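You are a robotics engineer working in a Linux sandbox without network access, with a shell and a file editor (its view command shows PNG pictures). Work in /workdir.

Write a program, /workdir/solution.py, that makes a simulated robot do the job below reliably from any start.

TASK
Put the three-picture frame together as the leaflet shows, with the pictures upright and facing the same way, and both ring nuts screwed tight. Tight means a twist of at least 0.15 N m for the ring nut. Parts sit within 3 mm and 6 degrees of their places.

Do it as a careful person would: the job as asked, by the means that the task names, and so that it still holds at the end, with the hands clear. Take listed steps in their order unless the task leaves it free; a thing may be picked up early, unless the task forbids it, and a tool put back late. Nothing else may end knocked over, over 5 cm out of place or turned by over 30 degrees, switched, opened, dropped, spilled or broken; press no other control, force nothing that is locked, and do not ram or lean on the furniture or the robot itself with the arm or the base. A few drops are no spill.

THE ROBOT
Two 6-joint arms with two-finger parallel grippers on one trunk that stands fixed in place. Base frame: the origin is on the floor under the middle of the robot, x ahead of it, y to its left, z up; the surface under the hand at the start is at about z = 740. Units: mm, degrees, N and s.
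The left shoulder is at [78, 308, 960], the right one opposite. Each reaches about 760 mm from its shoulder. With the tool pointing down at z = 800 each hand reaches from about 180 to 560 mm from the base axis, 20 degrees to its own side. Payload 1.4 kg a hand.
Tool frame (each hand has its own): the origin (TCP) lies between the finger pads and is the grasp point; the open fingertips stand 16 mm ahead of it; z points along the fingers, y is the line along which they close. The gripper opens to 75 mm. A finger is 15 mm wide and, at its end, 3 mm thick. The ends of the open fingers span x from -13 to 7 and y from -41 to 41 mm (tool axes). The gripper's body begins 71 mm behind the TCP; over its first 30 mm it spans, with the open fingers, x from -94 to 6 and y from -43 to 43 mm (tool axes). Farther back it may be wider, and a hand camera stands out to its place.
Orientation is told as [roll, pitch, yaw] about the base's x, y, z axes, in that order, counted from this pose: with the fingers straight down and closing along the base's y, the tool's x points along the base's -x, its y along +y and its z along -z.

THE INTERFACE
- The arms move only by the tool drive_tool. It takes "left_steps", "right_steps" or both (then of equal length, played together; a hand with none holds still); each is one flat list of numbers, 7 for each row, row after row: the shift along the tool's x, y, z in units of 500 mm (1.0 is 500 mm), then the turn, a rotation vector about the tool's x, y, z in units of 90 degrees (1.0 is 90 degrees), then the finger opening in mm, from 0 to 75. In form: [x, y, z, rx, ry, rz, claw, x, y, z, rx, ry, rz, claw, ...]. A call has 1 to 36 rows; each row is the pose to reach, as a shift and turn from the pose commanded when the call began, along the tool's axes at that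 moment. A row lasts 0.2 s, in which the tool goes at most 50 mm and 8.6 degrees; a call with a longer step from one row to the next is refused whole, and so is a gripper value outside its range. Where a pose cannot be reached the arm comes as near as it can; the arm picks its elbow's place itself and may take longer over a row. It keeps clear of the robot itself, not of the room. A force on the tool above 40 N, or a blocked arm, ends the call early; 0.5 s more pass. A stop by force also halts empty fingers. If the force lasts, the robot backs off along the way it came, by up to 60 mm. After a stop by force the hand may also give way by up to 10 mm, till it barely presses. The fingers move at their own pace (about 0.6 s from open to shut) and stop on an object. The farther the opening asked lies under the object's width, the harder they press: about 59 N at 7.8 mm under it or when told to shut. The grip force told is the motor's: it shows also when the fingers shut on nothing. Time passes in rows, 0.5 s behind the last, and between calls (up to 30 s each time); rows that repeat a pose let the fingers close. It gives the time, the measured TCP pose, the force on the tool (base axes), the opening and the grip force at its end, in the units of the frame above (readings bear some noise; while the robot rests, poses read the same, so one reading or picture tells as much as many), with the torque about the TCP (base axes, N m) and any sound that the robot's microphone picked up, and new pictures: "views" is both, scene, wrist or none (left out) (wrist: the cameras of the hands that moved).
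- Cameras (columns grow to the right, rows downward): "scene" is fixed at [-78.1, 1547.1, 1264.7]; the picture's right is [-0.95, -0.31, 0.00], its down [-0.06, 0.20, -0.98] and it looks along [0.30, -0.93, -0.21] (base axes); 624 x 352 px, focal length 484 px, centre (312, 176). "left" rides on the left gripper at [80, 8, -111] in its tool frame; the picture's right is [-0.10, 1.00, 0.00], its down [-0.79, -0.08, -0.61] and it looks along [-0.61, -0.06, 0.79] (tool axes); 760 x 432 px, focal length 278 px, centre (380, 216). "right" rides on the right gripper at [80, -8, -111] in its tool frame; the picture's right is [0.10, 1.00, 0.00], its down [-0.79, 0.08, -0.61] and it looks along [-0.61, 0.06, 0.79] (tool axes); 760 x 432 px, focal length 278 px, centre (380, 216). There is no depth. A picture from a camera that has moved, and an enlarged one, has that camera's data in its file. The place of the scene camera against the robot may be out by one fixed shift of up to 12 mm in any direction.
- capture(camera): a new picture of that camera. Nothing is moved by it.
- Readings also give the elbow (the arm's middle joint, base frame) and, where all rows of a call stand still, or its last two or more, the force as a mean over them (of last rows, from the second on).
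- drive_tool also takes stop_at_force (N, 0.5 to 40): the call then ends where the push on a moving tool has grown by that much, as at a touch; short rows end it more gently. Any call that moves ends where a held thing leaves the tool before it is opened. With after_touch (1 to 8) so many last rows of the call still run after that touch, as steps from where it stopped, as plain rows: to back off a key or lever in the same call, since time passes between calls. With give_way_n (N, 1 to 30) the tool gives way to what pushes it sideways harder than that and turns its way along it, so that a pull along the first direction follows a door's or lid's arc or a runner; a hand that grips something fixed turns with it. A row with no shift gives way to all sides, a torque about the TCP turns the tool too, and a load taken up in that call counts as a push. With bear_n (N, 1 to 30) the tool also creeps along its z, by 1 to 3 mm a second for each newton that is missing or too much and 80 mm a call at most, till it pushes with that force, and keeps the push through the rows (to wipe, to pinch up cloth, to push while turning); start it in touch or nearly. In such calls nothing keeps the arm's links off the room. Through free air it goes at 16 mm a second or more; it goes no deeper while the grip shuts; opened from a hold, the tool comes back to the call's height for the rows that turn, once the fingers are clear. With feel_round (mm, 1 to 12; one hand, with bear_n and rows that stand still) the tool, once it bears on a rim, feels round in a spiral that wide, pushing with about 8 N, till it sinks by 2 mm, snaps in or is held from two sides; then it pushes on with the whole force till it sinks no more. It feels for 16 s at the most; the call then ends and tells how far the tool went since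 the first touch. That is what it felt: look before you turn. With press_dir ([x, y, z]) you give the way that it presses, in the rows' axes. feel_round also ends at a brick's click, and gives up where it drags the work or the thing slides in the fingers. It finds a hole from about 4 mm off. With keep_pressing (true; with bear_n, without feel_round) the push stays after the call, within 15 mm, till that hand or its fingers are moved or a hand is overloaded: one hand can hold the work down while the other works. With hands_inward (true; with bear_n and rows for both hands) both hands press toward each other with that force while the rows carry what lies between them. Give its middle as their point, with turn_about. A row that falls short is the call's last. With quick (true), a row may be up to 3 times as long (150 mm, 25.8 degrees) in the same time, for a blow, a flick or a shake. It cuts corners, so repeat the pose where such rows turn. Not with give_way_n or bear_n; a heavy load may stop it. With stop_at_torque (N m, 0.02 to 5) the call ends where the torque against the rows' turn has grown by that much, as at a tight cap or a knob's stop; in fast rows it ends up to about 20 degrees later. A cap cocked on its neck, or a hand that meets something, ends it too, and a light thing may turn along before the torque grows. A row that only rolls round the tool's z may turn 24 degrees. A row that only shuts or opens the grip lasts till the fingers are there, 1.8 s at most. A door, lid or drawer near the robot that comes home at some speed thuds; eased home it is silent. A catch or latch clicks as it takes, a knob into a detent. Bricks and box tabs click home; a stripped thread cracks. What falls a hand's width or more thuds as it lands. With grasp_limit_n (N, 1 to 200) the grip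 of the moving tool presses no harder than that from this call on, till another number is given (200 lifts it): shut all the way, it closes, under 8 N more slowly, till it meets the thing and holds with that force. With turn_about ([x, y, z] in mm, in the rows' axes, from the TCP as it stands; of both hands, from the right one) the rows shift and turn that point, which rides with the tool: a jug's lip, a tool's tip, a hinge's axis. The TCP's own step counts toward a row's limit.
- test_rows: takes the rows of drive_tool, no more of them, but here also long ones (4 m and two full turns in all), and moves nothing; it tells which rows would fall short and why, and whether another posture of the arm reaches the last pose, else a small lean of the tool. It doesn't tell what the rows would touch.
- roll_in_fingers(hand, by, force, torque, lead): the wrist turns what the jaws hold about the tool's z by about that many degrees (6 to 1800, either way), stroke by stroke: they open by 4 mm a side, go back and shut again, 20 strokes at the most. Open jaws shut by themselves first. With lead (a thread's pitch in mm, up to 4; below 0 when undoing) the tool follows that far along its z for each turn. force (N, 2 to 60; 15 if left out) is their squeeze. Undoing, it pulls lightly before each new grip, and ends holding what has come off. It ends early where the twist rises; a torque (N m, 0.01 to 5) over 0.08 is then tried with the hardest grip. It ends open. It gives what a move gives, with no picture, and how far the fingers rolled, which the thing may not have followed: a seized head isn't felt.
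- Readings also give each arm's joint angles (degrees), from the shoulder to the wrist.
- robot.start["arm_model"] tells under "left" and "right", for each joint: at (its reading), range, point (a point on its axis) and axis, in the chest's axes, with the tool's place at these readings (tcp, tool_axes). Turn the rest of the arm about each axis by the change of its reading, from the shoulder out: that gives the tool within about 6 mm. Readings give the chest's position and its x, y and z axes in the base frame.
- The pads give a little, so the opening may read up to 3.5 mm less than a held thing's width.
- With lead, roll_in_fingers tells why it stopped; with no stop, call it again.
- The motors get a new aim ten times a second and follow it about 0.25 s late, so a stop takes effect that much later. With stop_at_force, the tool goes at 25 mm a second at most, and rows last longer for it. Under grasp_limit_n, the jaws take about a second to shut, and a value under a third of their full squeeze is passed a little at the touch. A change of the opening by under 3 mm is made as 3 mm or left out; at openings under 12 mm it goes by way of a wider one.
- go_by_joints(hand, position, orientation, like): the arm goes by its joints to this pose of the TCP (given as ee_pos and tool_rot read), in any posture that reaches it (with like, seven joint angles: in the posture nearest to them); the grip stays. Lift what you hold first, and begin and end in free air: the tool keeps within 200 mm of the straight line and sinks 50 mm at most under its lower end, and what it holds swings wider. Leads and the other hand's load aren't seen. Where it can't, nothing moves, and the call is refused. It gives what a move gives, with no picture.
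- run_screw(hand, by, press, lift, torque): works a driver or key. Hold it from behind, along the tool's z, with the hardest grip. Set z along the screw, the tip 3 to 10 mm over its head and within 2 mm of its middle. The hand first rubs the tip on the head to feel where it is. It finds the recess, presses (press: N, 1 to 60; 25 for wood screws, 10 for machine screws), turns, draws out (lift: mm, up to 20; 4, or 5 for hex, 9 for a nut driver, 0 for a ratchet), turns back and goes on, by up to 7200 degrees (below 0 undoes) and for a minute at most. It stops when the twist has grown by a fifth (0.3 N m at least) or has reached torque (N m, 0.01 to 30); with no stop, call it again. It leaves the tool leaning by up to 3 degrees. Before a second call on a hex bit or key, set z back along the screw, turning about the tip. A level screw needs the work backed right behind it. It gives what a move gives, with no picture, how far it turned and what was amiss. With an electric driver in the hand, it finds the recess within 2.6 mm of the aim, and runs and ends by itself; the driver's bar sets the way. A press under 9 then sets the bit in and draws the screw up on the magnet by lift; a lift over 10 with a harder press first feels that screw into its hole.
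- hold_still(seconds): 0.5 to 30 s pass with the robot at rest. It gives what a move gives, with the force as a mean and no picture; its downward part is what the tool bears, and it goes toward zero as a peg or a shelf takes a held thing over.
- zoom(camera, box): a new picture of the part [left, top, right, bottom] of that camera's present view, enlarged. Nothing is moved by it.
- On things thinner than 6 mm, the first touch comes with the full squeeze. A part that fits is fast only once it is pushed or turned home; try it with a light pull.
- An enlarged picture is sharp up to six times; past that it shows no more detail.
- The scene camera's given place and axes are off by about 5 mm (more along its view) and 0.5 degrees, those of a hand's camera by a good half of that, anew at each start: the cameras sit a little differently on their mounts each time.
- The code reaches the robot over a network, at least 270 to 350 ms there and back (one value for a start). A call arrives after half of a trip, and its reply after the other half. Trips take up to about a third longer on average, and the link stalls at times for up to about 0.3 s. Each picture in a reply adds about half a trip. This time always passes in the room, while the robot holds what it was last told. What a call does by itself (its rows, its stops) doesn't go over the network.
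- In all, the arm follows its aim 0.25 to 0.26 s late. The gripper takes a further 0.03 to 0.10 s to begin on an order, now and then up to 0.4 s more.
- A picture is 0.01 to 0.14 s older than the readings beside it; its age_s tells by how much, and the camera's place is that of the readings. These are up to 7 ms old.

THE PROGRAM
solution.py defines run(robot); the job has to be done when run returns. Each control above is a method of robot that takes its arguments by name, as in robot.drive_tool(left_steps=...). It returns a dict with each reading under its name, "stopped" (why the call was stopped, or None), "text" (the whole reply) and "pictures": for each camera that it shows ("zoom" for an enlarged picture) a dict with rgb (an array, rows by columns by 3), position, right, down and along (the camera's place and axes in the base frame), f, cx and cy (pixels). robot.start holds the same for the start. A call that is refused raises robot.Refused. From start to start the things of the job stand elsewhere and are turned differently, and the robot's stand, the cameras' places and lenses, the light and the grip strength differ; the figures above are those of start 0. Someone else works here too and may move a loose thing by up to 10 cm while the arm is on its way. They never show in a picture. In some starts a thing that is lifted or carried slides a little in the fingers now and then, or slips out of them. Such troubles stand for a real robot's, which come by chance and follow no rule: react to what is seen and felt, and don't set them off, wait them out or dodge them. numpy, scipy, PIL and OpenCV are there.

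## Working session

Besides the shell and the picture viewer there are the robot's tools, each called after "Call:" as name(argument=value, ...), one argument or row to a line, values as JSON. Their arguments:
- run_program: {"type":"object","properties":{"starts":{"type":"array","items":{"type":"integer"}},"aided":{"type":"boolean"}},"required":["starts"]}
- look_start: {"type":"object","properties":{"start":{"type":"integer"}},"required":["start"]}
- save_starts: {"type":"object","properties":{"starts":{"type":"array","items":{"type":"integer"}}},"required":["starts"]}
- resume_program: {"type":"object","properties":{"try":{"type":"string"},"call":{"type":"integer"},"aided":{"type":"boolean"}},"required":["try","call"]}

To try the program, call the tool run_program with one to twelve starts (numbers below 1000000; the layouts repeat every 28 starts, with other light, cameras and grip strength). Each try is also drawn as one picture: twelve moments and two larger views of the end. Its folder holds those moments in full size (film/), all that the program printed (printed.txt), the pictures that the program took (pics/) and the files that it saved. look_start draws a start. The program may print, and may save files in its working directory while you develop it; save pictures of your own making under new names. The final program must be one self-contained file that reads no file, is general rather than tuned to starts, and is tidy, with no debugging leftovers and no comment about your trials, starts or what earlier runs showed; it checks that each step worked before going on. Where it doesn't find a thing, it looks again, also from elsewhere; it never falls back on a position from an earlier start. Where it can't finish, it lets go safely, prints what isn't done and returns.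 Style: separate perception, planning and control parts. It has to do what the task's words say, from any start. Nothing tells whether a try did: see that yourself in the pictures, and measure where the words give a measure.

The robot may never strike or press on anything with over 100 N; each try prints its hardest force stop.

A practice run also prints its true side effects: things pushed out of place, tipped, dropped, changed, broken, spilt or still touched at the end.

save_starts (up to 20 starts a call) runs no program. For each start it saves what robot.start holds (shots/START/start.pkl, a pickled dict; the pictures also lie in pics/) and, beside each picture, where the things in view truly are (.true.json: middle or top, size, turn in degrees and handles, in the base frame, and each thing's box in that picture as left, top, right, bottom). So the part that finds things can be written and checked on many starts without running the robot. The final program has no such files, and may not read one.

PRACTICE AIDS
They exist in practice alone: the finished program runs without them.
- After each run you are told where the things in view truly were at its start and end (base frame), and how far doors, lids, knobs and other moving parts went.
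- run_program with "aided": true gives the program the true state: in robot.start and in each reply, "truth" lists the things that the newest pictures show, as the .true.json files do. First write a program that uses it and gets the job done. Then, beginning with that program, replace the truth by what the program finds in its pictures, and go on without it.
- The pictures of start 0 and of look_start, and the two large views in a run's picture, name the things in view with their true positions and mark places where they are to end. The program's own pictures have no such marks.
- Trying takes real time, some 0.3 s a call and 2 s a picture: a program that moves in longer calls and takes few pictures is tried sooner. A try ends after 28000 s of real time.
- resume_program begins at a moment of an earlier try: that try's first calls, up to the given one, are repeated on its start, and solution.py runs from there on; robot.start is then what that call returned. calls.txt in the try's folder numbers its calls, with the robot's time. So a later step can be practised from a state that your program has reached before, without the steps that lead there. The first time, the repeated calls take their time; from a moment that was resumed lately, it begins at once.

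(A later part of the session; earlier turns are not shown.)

```bash
cd /workdir; ls; wc -l src/*.py; cat mk.sh nt; ls runs | tail -20
```

```text
dev
dump.py
k0.py
lib0.py
mk.sh
mont.py
nt
pics
runs
shots
solution.py
src
start0
t.py
view
   33 src/dev_base.py
   46 src/dev_collect.py
   18 src/dev_j.py
   43 src/dev_post.py
   52 src/dev_truth.py
   55 src/off.py
  208 src/p10_geom.py
  262 src/p20_fit.py
  133 src/p30_parts.py
  183 src/p50_map.py
  161 src/p60_plan.py
   49 src/p61_grips.py
  149 src/p70_ctrl.py
  156 src/p80_skills.py
  161 src/p90_job.py
 1709 total
#!/bin/bash
cat src/p[0-9]*.py > solution.py
if [ -n "$1" ]; then cat src/dev_base.py "$@" >> solution.py; fi
python3 -c "import solution"
#!/bin/bash
for d in "$@"; do echo "== $d"; grep -v '^  v.*\] sd' runs/$d/notes.txt | cut -c1-${W:-130}; grep LOST runs/$d/notes.txt | cut -c1-46 | paste -sd' '; done
010_start10
011_start13
011_start7
012_start10
012_start2
013_start10
014_start10
015_start10
015_start4
016_start10
016_start4
017_start18
018_start10
018_start4
019_start11
019_start13
019_start4
020_start11
020_start13
020_start4
```

```bash
cd /workdir; cat src/p10_geom.py src/p20_fit.py src/p30_parts.py
```

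```text
"""Assembles the three-picture frame with two soft arms, guided by the hand cameras.

Units are mm and degrees. A pose is a 4 x 4 matrix, in the base frame unless its name says otherwise; most of the
geometry also takes stacks of poses. A nudge is a six-vector: a shift and a rotation vector along a pose's own axes.
"""
import itertools
from collections import namedtuple
from functools import cached_property

import cv2
import numpy as np
from scipy.linalg import block_diag
from scipy.spatial.transform import Rotation

# ======================================================================================================================
# Geometry
# ======================================================================================================================

EX, EY, EZ = np.eye(3)


def pose(p=(0, 0, 0), R=np.eye(3)):
    p, R = np.asarray(p, float), np.asarray(R, float)
    T = np.zeros(np.broadcast_shapes(p.shape[:-1], R.shape[:-2]) + (4, 4))
    T[..., :3, :3], T[..., :3, 3], T[..., 3, 3] = R, p, 1
    return T


def shift(x=0.0, y=0.0, z=0.0):
    return pose(np.stack(np.broadcast_arrays(x, y, z), -1))


def turn(axis, degrees):
    """A pure rotation about the axis 0, 1 or 2."""
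    c, s = np.cos(np.radians(degrees)), np.sin(np.radians(degrees))
    i, j = (axis + 1) % 3, (axis + 2) % 3
    T = pose(np.zeros(np.shape(degrees) + (3,)))
    T[..., i, i], T[..., i, j], T[..., j, i], T[..., j, j] = c, -s, s, c
    return T


def inv(T):
    R = np.swapaxes(T[..., :3, :3], -1, -2)
    return pose(-(R @ T[..., :3, 3:])[..., 0], R)


def apply(T, points):
    moved = np.asarray(points, float) @ np.swapaxes(T[..., :3, :3], -1, -2)
    return moved + (T[..., None, :3, 3] if T.ndim > 2 else T[:3, 3])


def nudge(d):
    d = np.asarray(d, float)
    return pose(d[..., :3], Rotation.from_rotvec(d[..., 3:], degrees=True).as_matrix())


def offset(A, B):
    """The nudge that takes A to B."""
    D = inv(A) @ B
    return np.concatenate([D[..., :3, 3], Rotation.from_matrix(D[..., :3, :3]).as_rotvec(degrees=True)], -1)


def adjoint(T):
    """Turns a nudge of the pose T into the same motion as a nudge of the frame that T is given in."""
    R, p = T[:3, :3], T[:3, 3]
    return np.block([[R, np.radians(np.cross(p, R.T).T)], [np.zeros((3, 3)), R]])


def spread(*sigmas):
    return np.diag(np.square(np.hstack(sigmas).astype(float)))


def unit(v):
    return v / np.maximum(np.linalg.norm(v, axis=-1, keepdims=True), 1e-9)


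def tilt_of(T):
    return np.degrees(np.arccos(np.clip(T[..., 2, 2], -1, 1)))


def wrap(degrees, period=360.0):
    return (degrees + period / 2) % period - period / 2


def corners_of(box):
    return np.array(list(itertools.product(*np.transpose(box))), float)


def stack(poses):
    return np.concatenate([np.reshape(T, (-1, 4, 4)) for T in poses])


# ======================================================================================================================
# The robot's build
# ======================================================================================================================

SENSE = {"left": -1, "right": 1}
FINGERS_DOWN = turn(1, 180)
JOINT_AXES = (2, 1, 1, 1, 0, 2)
JOINT_ZEROS = np.array([0, 0, 90, 90, 90, 0])
JOINT_PLACES = np.array([(0, 0, 0), (20, 0, 0), (0, 0, 264), (245, 0, 60), (0, 0, -74), (0, 0, 0)], float)
JOINT_RANGES = np.array([(-140, -80, 26, -83, 8, -112), (165, 110, 168, 83, 172, 112)], float)
FLANGE = shift(-44, 0, -166.3) @ FINGERS_DOWN
LINK_WEIGHTS = np.array([0, 11.8, 9.8, 4.4, 3.9, 6.9])
LINK_MIDDLES = np.array([(0, 0, 0), (0, 0, 132), (125, 0, 55), (20, 0, -50), (0, 0, -35), (-10, 0, -70)], float)
WIDEST = 75.0


def shoulder(side):
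    return np.array([60.0, -300.0 * SENSE[side], 960.0])


def joint_senses(side):
    s = SENSE[side]
    return np.array([s, 1, 1, 1, -s, -s])


def joint_turns(side, q):
    angles = (np.asarray(q, float) - JOINT_ZEROS) * joint_senses(side)
    return [turn(axis, angles[..., k]) for k, axis in enumerate(JOINT_AXES)]


def links(side, q, seats=pose(JOINT_PLACES)):
    """The poses of the six joints and, last, of the tool; `seats` tells how each joint sits on the one before."""
    poses = [pose(shoulder(side))]
    for seat, rotation in zip(seats, joint_turns(side, q)):
        poses.append(poses[-1] @ seat @ rotation)
    return np.stack(poses[1:] + [poses[-1] @ FLANGE], -3)


def tool_at(side, q):
    return links(side, q)[..., 6, :, :]


def joints_for(side, T, loosely=False):
    """The joint angles, elbow up, that give the tool this pose. Where there are none within the ranges: NaN, or
    with `loosely` some that come near it."""
    wrist = T @ inv(FLANGE)
    x, y, z = np.moveaxis(wrist[..., :3, 3] - shoulder(side), -1, 0)
    azimuth = np.degrees(np.arctan2(y, x))
    R = turn(2, -azimuth) @ wrist
    pitch = np.arctan2(R[..., 0, 2], R[..., 2, 2])
    out, up = np.hypot(x, y) - 20 + 74 * np.sin(pitch), z + 74 * np.cos(pitch)
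    upper, fore = 264, np.hypot(245, 60)
    bend = (out ** 2 + up ** 2 - upper ** 2 - fore ** 2) / (2 * upper * fore)
    bend = np.arccos(np.clip(bend, -1, 1))
    lift = np.arctan2(out, up) - np.arctan2(fore * np.sin(bend), upper + fore * np.cos(bend))
    elbow = bend + np.arctan2(60, 245)
    angles = np.stack([np.radians(azimuth), lift, elbow - np.pi / 2, pitch + np.pi / 2 - lift - elbow,
                       np.arcsin(np.clip(-R[..., 1, 2], -1, 1)), np.arctan2(R[..., 1, 0], R[..., 1, 1])], -1)
    q = np.degrees(angles) * joint_senses(side) + JOINT_ZEROS
    allowed = np.all((q >= JOINT_RANGES[0]) & (q <= JOINT_RANGES[1]), -1)
    return np.where(allowed[..., None] | loosely, q, np.nan)


def joint_jacobian(side, q):
    """The nudge of the tool for one degree of each joint."""
    poses = links(side, q)
    return np.stack([adjoint(inv(poses[6]) @ poses[k])[:, 3 + axis] for k, axis in enumerate(JOINT_AXES)], 1) * joint_senses(side)


def weight_torques(side, q):
    """Roughly the torques, in N m, with which the arm's own weight loads its joints."""
    poses = links(side, q)[..., :6, :3, :]
    middles = (poses[..., :3] @ LINK_MIDDLES[..., None])[..., 0] + poses[..., 3]
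    torques = []
    for k, axis in enumerate(JOINT_AXES):
        lever = ((middles[..., k:, :] - poses[..., k:k + 1, :, 3]) * LINK_WEIGHTS[k:, None]).sum(-2) / 1000
        torques.append((np.cross(lever, -EZ) * poses[..., k, :, axis]).sum(-1))
    return np.stack(torques, -1) * joint_senses(side)


def camera_mount(side):
    """The hand camera's drawn pose on the tool; its axes are the picture's right, its down and the way it looks."""
    s = -SENSE[side]
    axes = np.array([[-0.0975 * s, 0.995, 0], [-0.786, -0.077 * s, -0.613], [-0.61, -0.06 * s, 0.79]]).T
    return pose((80, 8 * s, -111), Rotation.from_matrix(axes).as_matrix())


def finger_section(z):
    """A finger's far end along the tool's x, and its thickness, at this height along the tool's z."""
    return np.interp(z, (-56, -44, -28, -8, 16), (-94, -94, -52, -30, -7)), np.interp(z, (-56, -20, -8, 16), (25, 10, 6.5, 3))


def gripper_boxes(opening):
    """Boxes in the tool frame that enclose the hand, apart from its camera."""
    boxes = [((-94, -max(43, opening / 2 + 25), -101), (7, max(43, opening / 2 + 25), -50)), ((-82, -38, -200), (-6, 38, -101))]
    levels = (16, 12, 8, 4, 0, -6, -12, -20, -28, -36, -50)
    for front, back in zip(levels, levels[1:]):
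        far, thickness = finger_section(back)
        boxes += [((far, opening / 2, back), (7, opening / 2 + thickness, front)),
                  ((far, -opening / 2 - thickness, back), (7, -opening / 2, front))]
    return np.array(boxes, float)


def gripper_balls(opening):
    """Balls (x, y, z, radius) in the tool frame that stand for the whole hand in clearance checks."""
    balls = []
    for z in (16, 12, 8, 4, 0, -5, -10, -16, -22, -28, -34, -39, -44, -50):
        far, thickness = finger_section(z)
        across = (far, 7) if z < 16 else (far, -2.5, 2.5, 7)
        balls += [(x, s * y, z, 0) for x in across for y in (opening / 2, opening / 2 + thickness) for s in (-1, 1)]
    balls += [(x, y, z, 8) for x in np.linspace(-88, 0, 7) for y in np.linspace(-37, 37, 6) for z in (-60, -90)]
    balls += [(x, 0, -122, r) for x, r in ((88, 22), (60, 16), (35, 16), (10, 16))]
    balls += [(-44, 0, -120, 36), (-44, 0, -166, 48), (-44, 0, -215, 48)]
    return np.array(balls, float)


# ======================================================================================================================
# Perception: fitting the outlines of known shapes to pictures
# ======================================================================================================================

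# The way in which the colour changes on leaving a thing across its edge. ANY has no fixed way; NONE is not used.
NONE, ANY, DARK, TEAL, BRASS, GOLD, PALE, INK = range(-1, 7)
TINTS = np.array([[0, 0, 0], [0.4, 0.4, 0.2], [0.7, -0.28, -0.28], [-0.25, -0.25, 0.8], [-0.5, -0.5, 0.3],
                  [-0.15, -0.3, -0.55], [0.25, 0.35, 0.4]], np.float32)
OPPONENT = np.array([[1 / 3, 0.8, 0.4], [1 / 3, -0.8, 0.4], [1 / 3, 0.0, -0.8]], np.float32)


class Shot:
    """One picture, whole or enlarged, with the pixel maths of its camera."""

    def __init__(self, picture):
        self.rgb = np.asarray(picture["rgb"])[..., :3]
        self.f = float(picture["f"])
        self.centre = np.array([picture["cx"], picture["cy"]], float) - 0.5
        self.size = np.array(self.rgb.shape[1::-1], float)
        self.smooth = cv2.GaussianBlur(self.rgb.astype(np.float32), (0, 0), 0.7)
        self._edge_maps = {}

    def project(self, points):
        return self.f * points[..., :2] / np.maximum(points[..., 2:], 1.0) + self.centre

    def rays(self, pixels):
        pixels = np.asarray(pixels, float)
        return np.concatenate([(pixels - self.centre) / self.f, np.ones(pixels.shape[:-1] + (1,))], -1)

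    def inside(self, pixels, margin=0.0):
        return np.all((pixels >= margin) & (pixels <= self.size - 1 - margin), axis=-1)

    def lookup(self, image, pixels):
        u = np.rint(np.clip(pixels, 0, self.size - 1)).astype(int)
        return image[u[..., 1], u[..., 0]]

    def edge_maps(self, tint, blur):
        """For twelve outward directions: how well an edge of this tint is supported within `blur` pixels."""
        if (tint, 0) not in self._edge_maps:
            image = cv2.GaussianBlur(self.smooth, (0, 0), 0.7)
            value = image.mean(2) if tint == ANY else image @ TINTS[tint]
            gx, gy = (cv2.Sobel(value, cv2.CV_32F, i, 1 - i, scale=0.125) for i in (1, 0))
            size = np.hypot(gx, gy) + 1e-6
            contrast = (size / (cv2.blur(image.mean(2), (7, 7)) + 25)) ** 2
            strength = 255 * contrast / (contrast + 0.035 ** 2)
            maps = []
            for angle in np.arange(12, dtype=np.float32) * np.float32(np.pi / 6):
                agree = (gx * np.cos(angle) + gy * np.sin(angle)) / size
                agree = np.square(agree if tint == ANY else np.maximum(agree, 0))
                maps.append((strength * agree * agree * agree).astype(np.uint8))
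            self._edge_maps[tint, 0] = maps
        if (tint, blur) not in self._edge_maps:
            reach = np.ones((blur | 1, blur | 1), np.uint8)
            self._edge_maps[tint, blur] = np.array([cv2.GaussianBlur(cv2.dilate(m, reach), (0, 0), blur / 2)
                                                    for m in self._edge_maps[tint, 0]])
        return self._edge_maps[tint, blur]


class Shape:
    """Straight edges and cylinders that show in a picture, and the boxes that hide what lies behind them."""

    def __init__(self):
        self.edges, self.cylinders, self.boxes = [], [], np.zeros((0, 2, 3))

    def ridge(self, a, b, face, other, tint, crease=NONE):
        """A convex edge between two faces; `crease` is its tint where both of them show."""
        self.edges.append((np.array([a, b], float), np.array([face, other], float), tint, crease, False))

    def mark(self, a, b, face, outward, tint):
        """A border within one face, or of a face whose neighbour does not matter."""
        self.edges.append((np.array([a, b], float), np.array([face, outward], float), tint, tint, True))

    def patch(self, corners, face, tint):
        """The border of a patch whose corners run counter-clockwise about the normal of its face."""
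        for a, b in zip(corners, np.roll(corners, -1, 0)):
            self.mark(a, b, face, np.cross(b - a, face), tint)

    def loft(self, rings, tint, crease=NONE):
        """A body through counter-clockwise rings of corners, from the lowest ring to the highest."""
        rings = np.asarray(rings, float)
        ahead = np.roll(rings, -1, 1)
        sides = unit(np.cross((ahead - rings)[:-1], np.diff(rings, axis=0)))
        faces = np.concatenate([np.broadcast_to(-EZ, rings[:1].shape), sides, np.broadcast_to(EZ, rings[:1].shape)])
        for level, k in np.ndindex(*rings.shape[:2]):
            self.ridge(rings[level, k], ahead[level, k], faces[level, k], faces[level + 1, k], tint, crease)
            if level < len(sides) and np.cross(sides[level, k - 1], sides[level, k])[2] > 0:
                self.ridge(rings[level, k], rings[level + 1, k], sides[level, k - 1], sides[level, k], tint, crease)

    def cylinder(self, a, b, radius, tint):
        self.cylinders.append((np.array([a, b], float), radius, tint))

    def solid(self, low, high):
        self.boxes = np.concatenate([self.boxes, [[low, high]]])

    @cached_property
    def _edge_table(self):
        return [np.array(column) for column in zip(*self.edges)]

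    def outline(self, eye):
        """The edges seen from this point: their ends, ordered so that the outside lies to the left, and their tints."""
        ends, faces, tints, creases, flat = self._edge_table
        facing = np.einsum("nfi,ni->nf", faces, unit(eye - ends.mean(1)))
        both = ~flat & (facing.min(1) > 0.02)
        tints = np.where(both, creases, tints)
        keep = np.where(flat, facing[:, 0] > 0.1, facing.max(1) > 0.02) & (tints != NONE)
        ends, out, tints = ends[keep], np.where((flat | both)[:, None], faces[:, 1], faces.sum(1))[keep], tints[keep]
        if self.cylinders:
            axes, radii, kinds = (np.array(column) for column in zip(*self.cylinders))
            along, toward = unit(axes[:, 1] - axes[:, 0]), eye - axes[:, 0]
            toward = toward - along * (along * toward).sum(1, keepdims=True)
            near = np.minimum(radii / np.linalg.norm(toward, axis=1), 0.99)[:, None]
            for sign in (-1, 1):
                aside = radii[:, None] * (near * unit(toward) + sign * np.sqrt(1 - near ** 2) * np.cross(along, unit(toward)))
                ends, out, tints = np.r_[ends, axes + aside[:, None]], np.r_[out, aside], np.r_[tints, kinds]
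        ordered = (np.cross(ends[:, 1] - ends[:, 0], ends[:, 0] - eye) * out).sum(1) > 0
        return np.where(ordered[:, None, None], ends, ends[:, ::-1]), tints


def hidden(points, blockers):
    """Which points, given in the camera, lie behind one of the blockers: (pose in the camera, boxes, growth)."""
    result = np.zeros(len(points), bool)
    for seen, boxes, grow in blockers:
        back = inv(seen)
        eye, ray = back[:3, 3], points @ back[:3, :3].T
        ray = np.where(np.abs(ray) < 1e-6, 1e-6, ray)[:, None]
        a, b = (boxes[:, 0] - grow - eye) / ray, (boxes[:, 1] + grow - eye) / ray
        enter, leave = np.minimum(a, b).max(2), np.maximum(a, b).min(2)
        result |= ((enter < leave) & (enter < 1) & (enter > 0)).any(1)
    return result


def visible_pieces(shape, seen, shot, blockers, length=None):
    """Cuts the outline of a shape, at the pose `seen` in the camera, into pieces of about `length` pixels."""
    length = length or 14 * (shot.f / 278) ** 0.5
    ends, tints = shape.outline(inv(seen)[:3, 3])
    rays = unit(apply(seen, ends))
    span = shot.f * np.linalg.norm(np.cross(rays[:, 0], rays[:, 1]), axis=1)
    counts = np.where(span > 3, np.minimum(span // length + 1, 200), 0).astype(int)
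    edge = np.repeat(np.arange(len(ends)), counts)
    index = np.arange(len(edge)) - np.repeat(np.cumsum(counts) - counts, counts)
    trim = np.minimum(0.2, (1.5 + shot.f / 600) / span[edge])[:, None]
    along = trim + (1 - 2 * trim) * (index[:, None] + (0, 1)) / counts[edge, None]
    pieces = ends[edge, :1] + along[..., None] * (ends[edge, 1:] - ends[edge, :1])
    points = apply(seen, pieces.reshape(-1, 3))
    good = (points[:, 2] > 20) & shot.inside(shot.project(points), 3)
    good[good] = ~hidden(points[good], [(seen, shape.boxes, -0.4)] + blockers)
    good = good.reshape(-1, 2).all(1)
    return pieces[good], tints[edge[good]]


def outward(ends):
    return unit(ends[..., 1, :] - ends[..., 0, :]) @ np.array([[0.0, -1.0], [1.0, 0.0]])


def pixel_jacobian(shot, seen, points, normals):
    """Pixels that each point moves along its normal for a unit nudge of the shape."""
    c = apply(seen, points)
    pull = shot.f / c[:, 2:] * np.c_[normals, -(normals * c[:, :2]).sum(1) / c[:, 2]] @ seen[:3, :3]
    return np.c_[pull, np.radians(np.cross(points, pull))]


def edge_candidates(shot, ends, tints, reach, count=4):
    """The strongest edges across each piece: their outward distances from it in pixels and their strengths."""
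    along = np.linspace(0, 1, 10)[None, :, None, None]
    across = np.arange(-reach - 2, reach + 2.01, 0.5)
    grid = (ends[:, None, None, 0] * (1 - along) + ends[:, None, None, 1] * along
            + across[:, None] * outward(ends)[:, None, None])
    flat = grid.reshape(-1, len(across), 2).astype(np.float32)
    strip = cv2.remap(shot.smooth, flat[..., 0], flat[..., 1], cv2.INTER_CUBIC, borderMode=cv2.BORDER_REPLICATE)
    profile = strip.reshape(len(ends), 10, -1, 3).mean(1)
    profile = cv2.GaussianBlur(profile, (0, 1), sigmaX=1.0 if shot.f < 500 else 2.0, borderType=cv2.BORDER_REPLICATE)
    change = profile[:, 2:] - profile[:, :-2]
    slope = np.where(tints[:, None] == ANY, np.linalg.norm(change @ OPPONENT, axis=2),
                     np.einsum("nwc,nc->nw", change, TINTS[tints]))
    left, mid, right = slope[:, :-2], slope[:, 1:-1], slope[:, 2:]
    size = np.where((mid > left) & (mid >= right) & (mid > 0), mid / (profile[:, 2:-2].mean(2) + 25), 0)
    where = across[2:-2] + 0.25 * (left - right) / np.minimum(left - 2 * mid + right, -1e-6)
    best = np.argsort(-size, axis=1)[:, :count]
    size = np.take_along_axis(size, best, 1)
    return np.where(size > 0, np.take_along_axis(where, best, 1), 0), size ** 2 / (size ** 2 + 0.022 ** 2)


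class Fit:
    """A shape's pose in the camera, the information (inverse covariance) that the picture gave about it,
    the share of its outline that was found, and the number of pieces in that outline."""

    def __init__(self, seen, information=np.zeros((6, 6)), support=0.0, pieces=0):
        self.seen, self.information, self.support, self.pieces = seen, information, support, pieces


def refine(shape, seen, shot, blockers, doubt, prior, slack=(1.6, 0.8, 0.5)):
    """Pulls the outline onto the edges nearby. `doubt` is the covariance of the pose `prior`; `slack` tells
    how far off, in mm, edges are looked for in each round."""
    stiffness = np.linalg.inv(doubt)
    fit = Fit(seen)
    for give in slack:
        pieces, tints = visible_pieces(shape, seen, shot, blockers)
        if len(pieces) < 3:
            return Fit(seen)
        ends = shot.project(apply(seen, pieces))
        per_mm = shot.f / apply(seen, pieces.mean(1))[:, 2]
        where, strength = edge_candidates(shot, ends, tints, int(np.clip(2.5 * give * np.median(per_mm), 3, 40)))
        J = pixel_jacobian(shot, seen, pieces.mean(1), outward(ends))
        noise = 1.5 * np.hypot(0.35, 0.08 * per_mm)
        home, step = offset(seen, prior), np.zeros(6)
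        for part in np.linspace(0, 1, 10):
            sigma = (np.maximum(give * per_mm, noise) ** (1 - part) * noise ** part)[:, None]
            weight = strength * np.exp(-0.5 * ((where - (J @ step)[:, None]) / sigma) ** 2)
            weight /= weight.sum(1, keepdims=True) + 0.15
            scaled = weight * (1.5 / sigma) ** 2
            information = J.T @ (scaled.sum(1)[:, None] * J)
            step = np.linalg.solve(information + stiffness, J.T @ (scaled * where).sum(1) + stiffness @ home)
        seen = seen @ nudge(step)
        fit = Fit(seen, information, float(weight.sum(1).mean() / 0.87), len(J))
    return fit


def search(shape, seen, shot, blockers, doubt, blurs, tries=600):
    """Random search, within the covariance `doubt`, for the pose whose outline lies best on edges."""
    rng = np.random.default_rng(0)
    stiffness = np.linalg.inv(doubt)
    steps = rng.multivariate_normal(np.zeros(6), doubt, 4 * tries)
    best = seen
    for blur in blurs:
        pieces, tints = visible_pieces(shape, best, shot, blockers, 10)
        if len(pieces) < 4:
            break
        keep = np.unique(np.linspace(0, len(pieces) - 1, 130).astype(int))
        pieces, tints = pieces[keep], tints[keep]
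        ends = shot.project(apply(seen @ nudge(steps), pieces.reshape(-1, 3))).reshape(len(steps), -1, 2, 2)
        normals, middle = outward(ends), ends.mean(2)
        direction = np.rint(np.arctan2(normals[..., 1], normals[..., 0]) * 6 / np.pi).astype(int) % 12
        u = np.rint(np.clip(middle, 0, shot.size - 1)).astype(int)
        hits = np.zeros(direction.shape)
        for tint in np.unique(tints):
            k = tints == tint
            hits[:, k] = shot.edge_maps(tint, blur)[direction[:, k], u[:, k, 1], u[:, k, 0]] / 255
        score = np.where(shot.inside(middle), hits, 0.25).mean(1) - 0.004 * np.einsum("ni,ij,nj->n", steps, stiffness, steps)
        elite = steps[np.argsort(-score)[:30]]
        scatter = rng.multivariate_normal(np.zeros(6), 0.5 * np.cov(elite.T) + 1e-3 * doubt, tries)
        steps = np.r_[elite, elite[(30 * rng.random(tries) ** 2).astype(int)] + scatter * rng.choice([0.3, 1.0], (tries, 1))]
        best = seen @ nudge(elite[0])
    return best


def fit_shape(shape, expected, shot, blockers, doubt):
    """The best fit near the expected pose; a search comes first where the outline may lie far from it."""
    pieces, _ = visible_pieces(shape, expected, shot, blockers)
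    if len(pieces) < 4:
        return Fit(expected)
    J = pixel_jacobian(shot, expected, pieces.mean(1), outward(shot.project(apply(expected, pieces))))
    pixels = np.sqrt(np.einsum("ni,ij,nj->n", J, doubt, J).mean())
    loose = pixels * apply(expected, pieces.mean(1))[:, 2].mean() / shot.f > 0.6
    fit = refine(shape, expected, shot, blockers, doubt, expected, (1.6, 0.8, 0.5) if loose else (0.8, 0.5))
    if loose or fit.support < 0.7:
        blurs = (25, 15, 15, 9, 9, 5, 5, 3) if pixels > 20 else (15, 9, 9, 5, 5, 3) if pixels > 6 else (9, 5, 5, 3)
        other = refine(shape, search(shape, expected, shot, blockers, 1.5 * doubt, blurs), shot, blockers, doubt, expected)
        if other.support > fit.support + 0.02 and other.pieces > 0.5 * fit.pieces:
            return other
    return fit


# ======================================================================================================================
# The things of the job. Seen from the robot, x runs through the finished frame, y along it and z up.
# ======================================================================================================================

D = dict(rod=141.1, r=2.17, s1=40.57, s2=121.6, sx=10.35, sy=9.3, w=17.0, bz=-2.0, hz=-10.0, hin=17.6,
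         px=10, py=8.95, gd=4.1, gw=3.35, pb=0.5, cw=35, ct=2.5, cb=0.5, hw=17, hl=150, hh=16, hr=3.4, hy=141.2, hb=12.2,
         nr=7.95, nh=13.95, nc=0.75, nz=25.2, nR=10.0, nt=2.03, nb=3.0, fx=6.3, fz=15.1, f2=-5.2, f3=-24.9, t1=3.12, t2=8.06)
TABLE = 740.0
FLOOR_GIVE = 4.5
RAIL_TOP = 777.0
SOCKET_DEPTH = 10.0
SOCKETS = (-121.6, -40.55, 40.55, 121.6)
ROD = 141.1
ROD_TOP = 96.0


def ring_of(points, z):
    return np.c_[points, np.full(len(points), z)]


def rectangle(x, y):
    return np.array([(x, -y), (x, y), (-x, y), (-x, -y)], float)


def circle(radius, count=24):
    angles = np.arange(count) * 2 * np.pi / count
    return radius * np.c_[np.cos(angles), np.sin(angles)]


def finger_shape(opening, D=D):
    shape = Shape()
    for s in (-1, 1):
        y = s * opening / 2
        shape.mark((D["fx"], y, D["fz"]), (D["f2"], y, D["fz"]), -EZ, -s * EY, DARK)
        shape.mark((D["f2"], y, D["fz"]), (D["f3"], y, -8.9), EX, -s * EY, DARK)
        shape.mark((D["fx"], y + s * D["t1"], 13.1), (D["fx"], y + s * D["t2"], -14.9), EX, s * EY, DARK)
        shape.mark((D["fx"], y, D["fz"]), (D["fx"], y + s * 3, D["fz"]), EX, EZ, DARK)
    return shape


def foot_shape(D=D):
    """The foot rail in its holder, from the middle of its top face."""
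    shape, w = Shape(), D["w"]
    shape.solid((-w, -150, -20), (w, 150, 0))
    for s in (-1, 1):
        shape.ridge((s * w, -150, 0), (s * w, 150, 0), EZ, s * EX, DARK)
        shape.ridge((-w, s * 149.8, 0), (w, s * 149.8, 0), EZ, s * EY, DARK, ANY)
        shape.mark((s * w, -140, D["bz"]), (s * w, 140, D["bz"]), s * EX, EZ, GOLD)
        shape.mark((s * D["hin"], -148, D["hz"]), (s * D["hin"], 148, D["hz"]), s * EX, -EZ, DARK)
        shape.cylinder((0, s * D["rod"], 3), (0, s * D["rod"], 81), D["r"], BRASS)
        shape.cylinder((0, s * D["rod"], 84), (0, s * D["rod"], 93), 2.4, BRASS)
    for y in (-D["s2"], -D["s1"], D["s1"], D["s2"]):
        shape.patch(ring_of(rectangle(D["sx"], D["sy"]) + (0, y), 0), EZ, DARK)
    return shape


def post_shape(D=D):
    """A post from the middle of its lower end; the grooves face along y."""
    def section(inset):
        x, y, slot, floor = D["px"] - inset, D["py"] - inset, D["gw"] + inset, D["py"] - D["gd"] - inset
        half = np.array([(x, y), (slot, y), (slot, floor), (-slot, floor), (-slot, y), (-x, y)])
        return np.r_[half, -half]
    shape = Shape()
    shape.loft([ring_of(section(0), 0), ring_of(section(0), 86)], TEAL, ANY)
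    shape.solid((D["gw"], -D["py"], 0), (D["px"], D["py"], 86))
    shape.solid((-D["px"], -D["py"], 0), (-D["gw"], D["py"], 86))
    shape.solid((-D["px"], D["gd"] - D["py"], 0), (D["px"], D["py"] - D["gd"], 86))
    return shape


def card_shape(D=D):
    """A picture from the middle of its lower edge; it faces along -x."""
    shape = Shape()
    shape.loft([ring_of(rectangle(D["ct"], D["cw"]), z) for z in (0, 70)], ANY, ANY)
    shape.solid((-2.5, -35, 0), (2.5, 35, 70))
    return shape


def head_shape(D=D):
    """The head rail from the middle of its underside."""
    shape = Shape()
    shape.loft([ring_of(rectangle(D["hw"], D["hl"]), z) for z in (0, D["hh"])], DARK, ANY)
    shape.solid((-17, -150, 0), (17, 150, 16))
    for s in (-1, 1):
        shape.patch(ring_of(circle(D["hr"], 10) + (0, s * D["hy"]), D["hh"]), EZ, DARK)
        shape.mark((s * D["hw"], -140, D["hb"]), (s * D["hw"], 140, D["hb"]), s * EX, EZ, GOLD)
    return shape


def nut_shape(D=D):
    """A ring nut from the middle of its seating face; one looks through its ring along x."""
    shape, r, c, h = Shape(), D["nr"], D["nc"], D["nh"]
    shape.loft([ring_of(circle(radius), z) for radius, z in ((r - c, 0), (r, c), (r, h - c), (r - c, h))], BRASS)
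    for box in ((5.4, 5.4), (7.1, 2.8), (2.8, 7.1)):
        shape.solid((-box[0], -box[1], 0), (box[0], box[1], h))
    ring = np.c_[np.zeros(12), circle(D["nR"], 12) + (0, D["nz"])]
    for a, b in zip(ring, np.roll(ring, -1, 0)):
        if a[2] + b[2] > 2 * D["nz"] - 17.5:
            shape.cylinder(a, b, D["nt"], BRASS)
    return shape


class Kind:
    """What things of one sort share: outline, boxes that hide (screen) and boxes to keep clear of (bounds)."""

    def __init__(self, name, shape, bounds):
        self.name, self.shape, self.bounds = name, shape, np.array(bounds, float)
        self.screen = self.bounds if shape is None else shape.boxes
        self.middle = (self.bounds[:, 0].min(0) + self.bounds[:, 1].max(0)) / 2

    @cached_property
    def balls(self):
        """Points along the edges of the bounds, and balls (x, y, z, radius) that fill them."""
        balls = []
        for low, high in self.bounds:
            radius = (high - low).min() / 2
            steps = [np.linspace(a + radius, b - radius, int(np.ceil((b - a - 2 * radius) / 9)) + 1) for a, b in zip(low, high)]
            balls.append(ring_of(list(itertools.product(*steps)), radius))
            balls += [ring_of(np.linspace(a, b, int(np.abs(a - b).sum() / 14) + 2), 0)
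                      for a, b in itertools.combinations(corners_of((low, high)), 2) if np.count_nonzero(a - b) == 1]
        return np.unique(np.concatenate(balls), axis=0)


FOOT = Kind("foot rail", foot_shape(), [((-17, -150, -20), (17, 150, 0)), ((-40, -167, -37), (40, 167, -10))]
            + [((-2.2, y - 2.2, 0), (2.2, y + 2.2, ROD_TOP)) for y in (-ROD, ROD)])
POST = Kind("post", post_shape(), [((-10, -9, 0), (10, 9, 86))])
CARD = Kind("picture", card_shape(), [((-2.5, -35, 0), (2.5, 35, 70))])
HEAD = Kind("head rail", head_shape(), [((-17, -150, 0), (17, 150, 16))])
NUT = Kind("ring nut", nut_shape(), [((-8, -8, 0), (8, 8, 14)), ((-2, -12, 14), (2, 12, 37))])
COLLAR = Kind("collar", None, [((-17, -16, -3), (17, 16, 13))])
STAND = Kind("picture stand", None, [((-10.5, -43, -3), (10.5, 43, 15))])
TRAY = Kind("tray", None, [((-105, -165, 0), (105, 165, 5 - FLOOR_GIVE))]
            + [((x - 3, -165, 0), (x + 3, 165, 9)) for x in (-102, 102)] + [((-105, y - 3, 0), (105, y + 3, 9)) for y in (-162, 162)])
```

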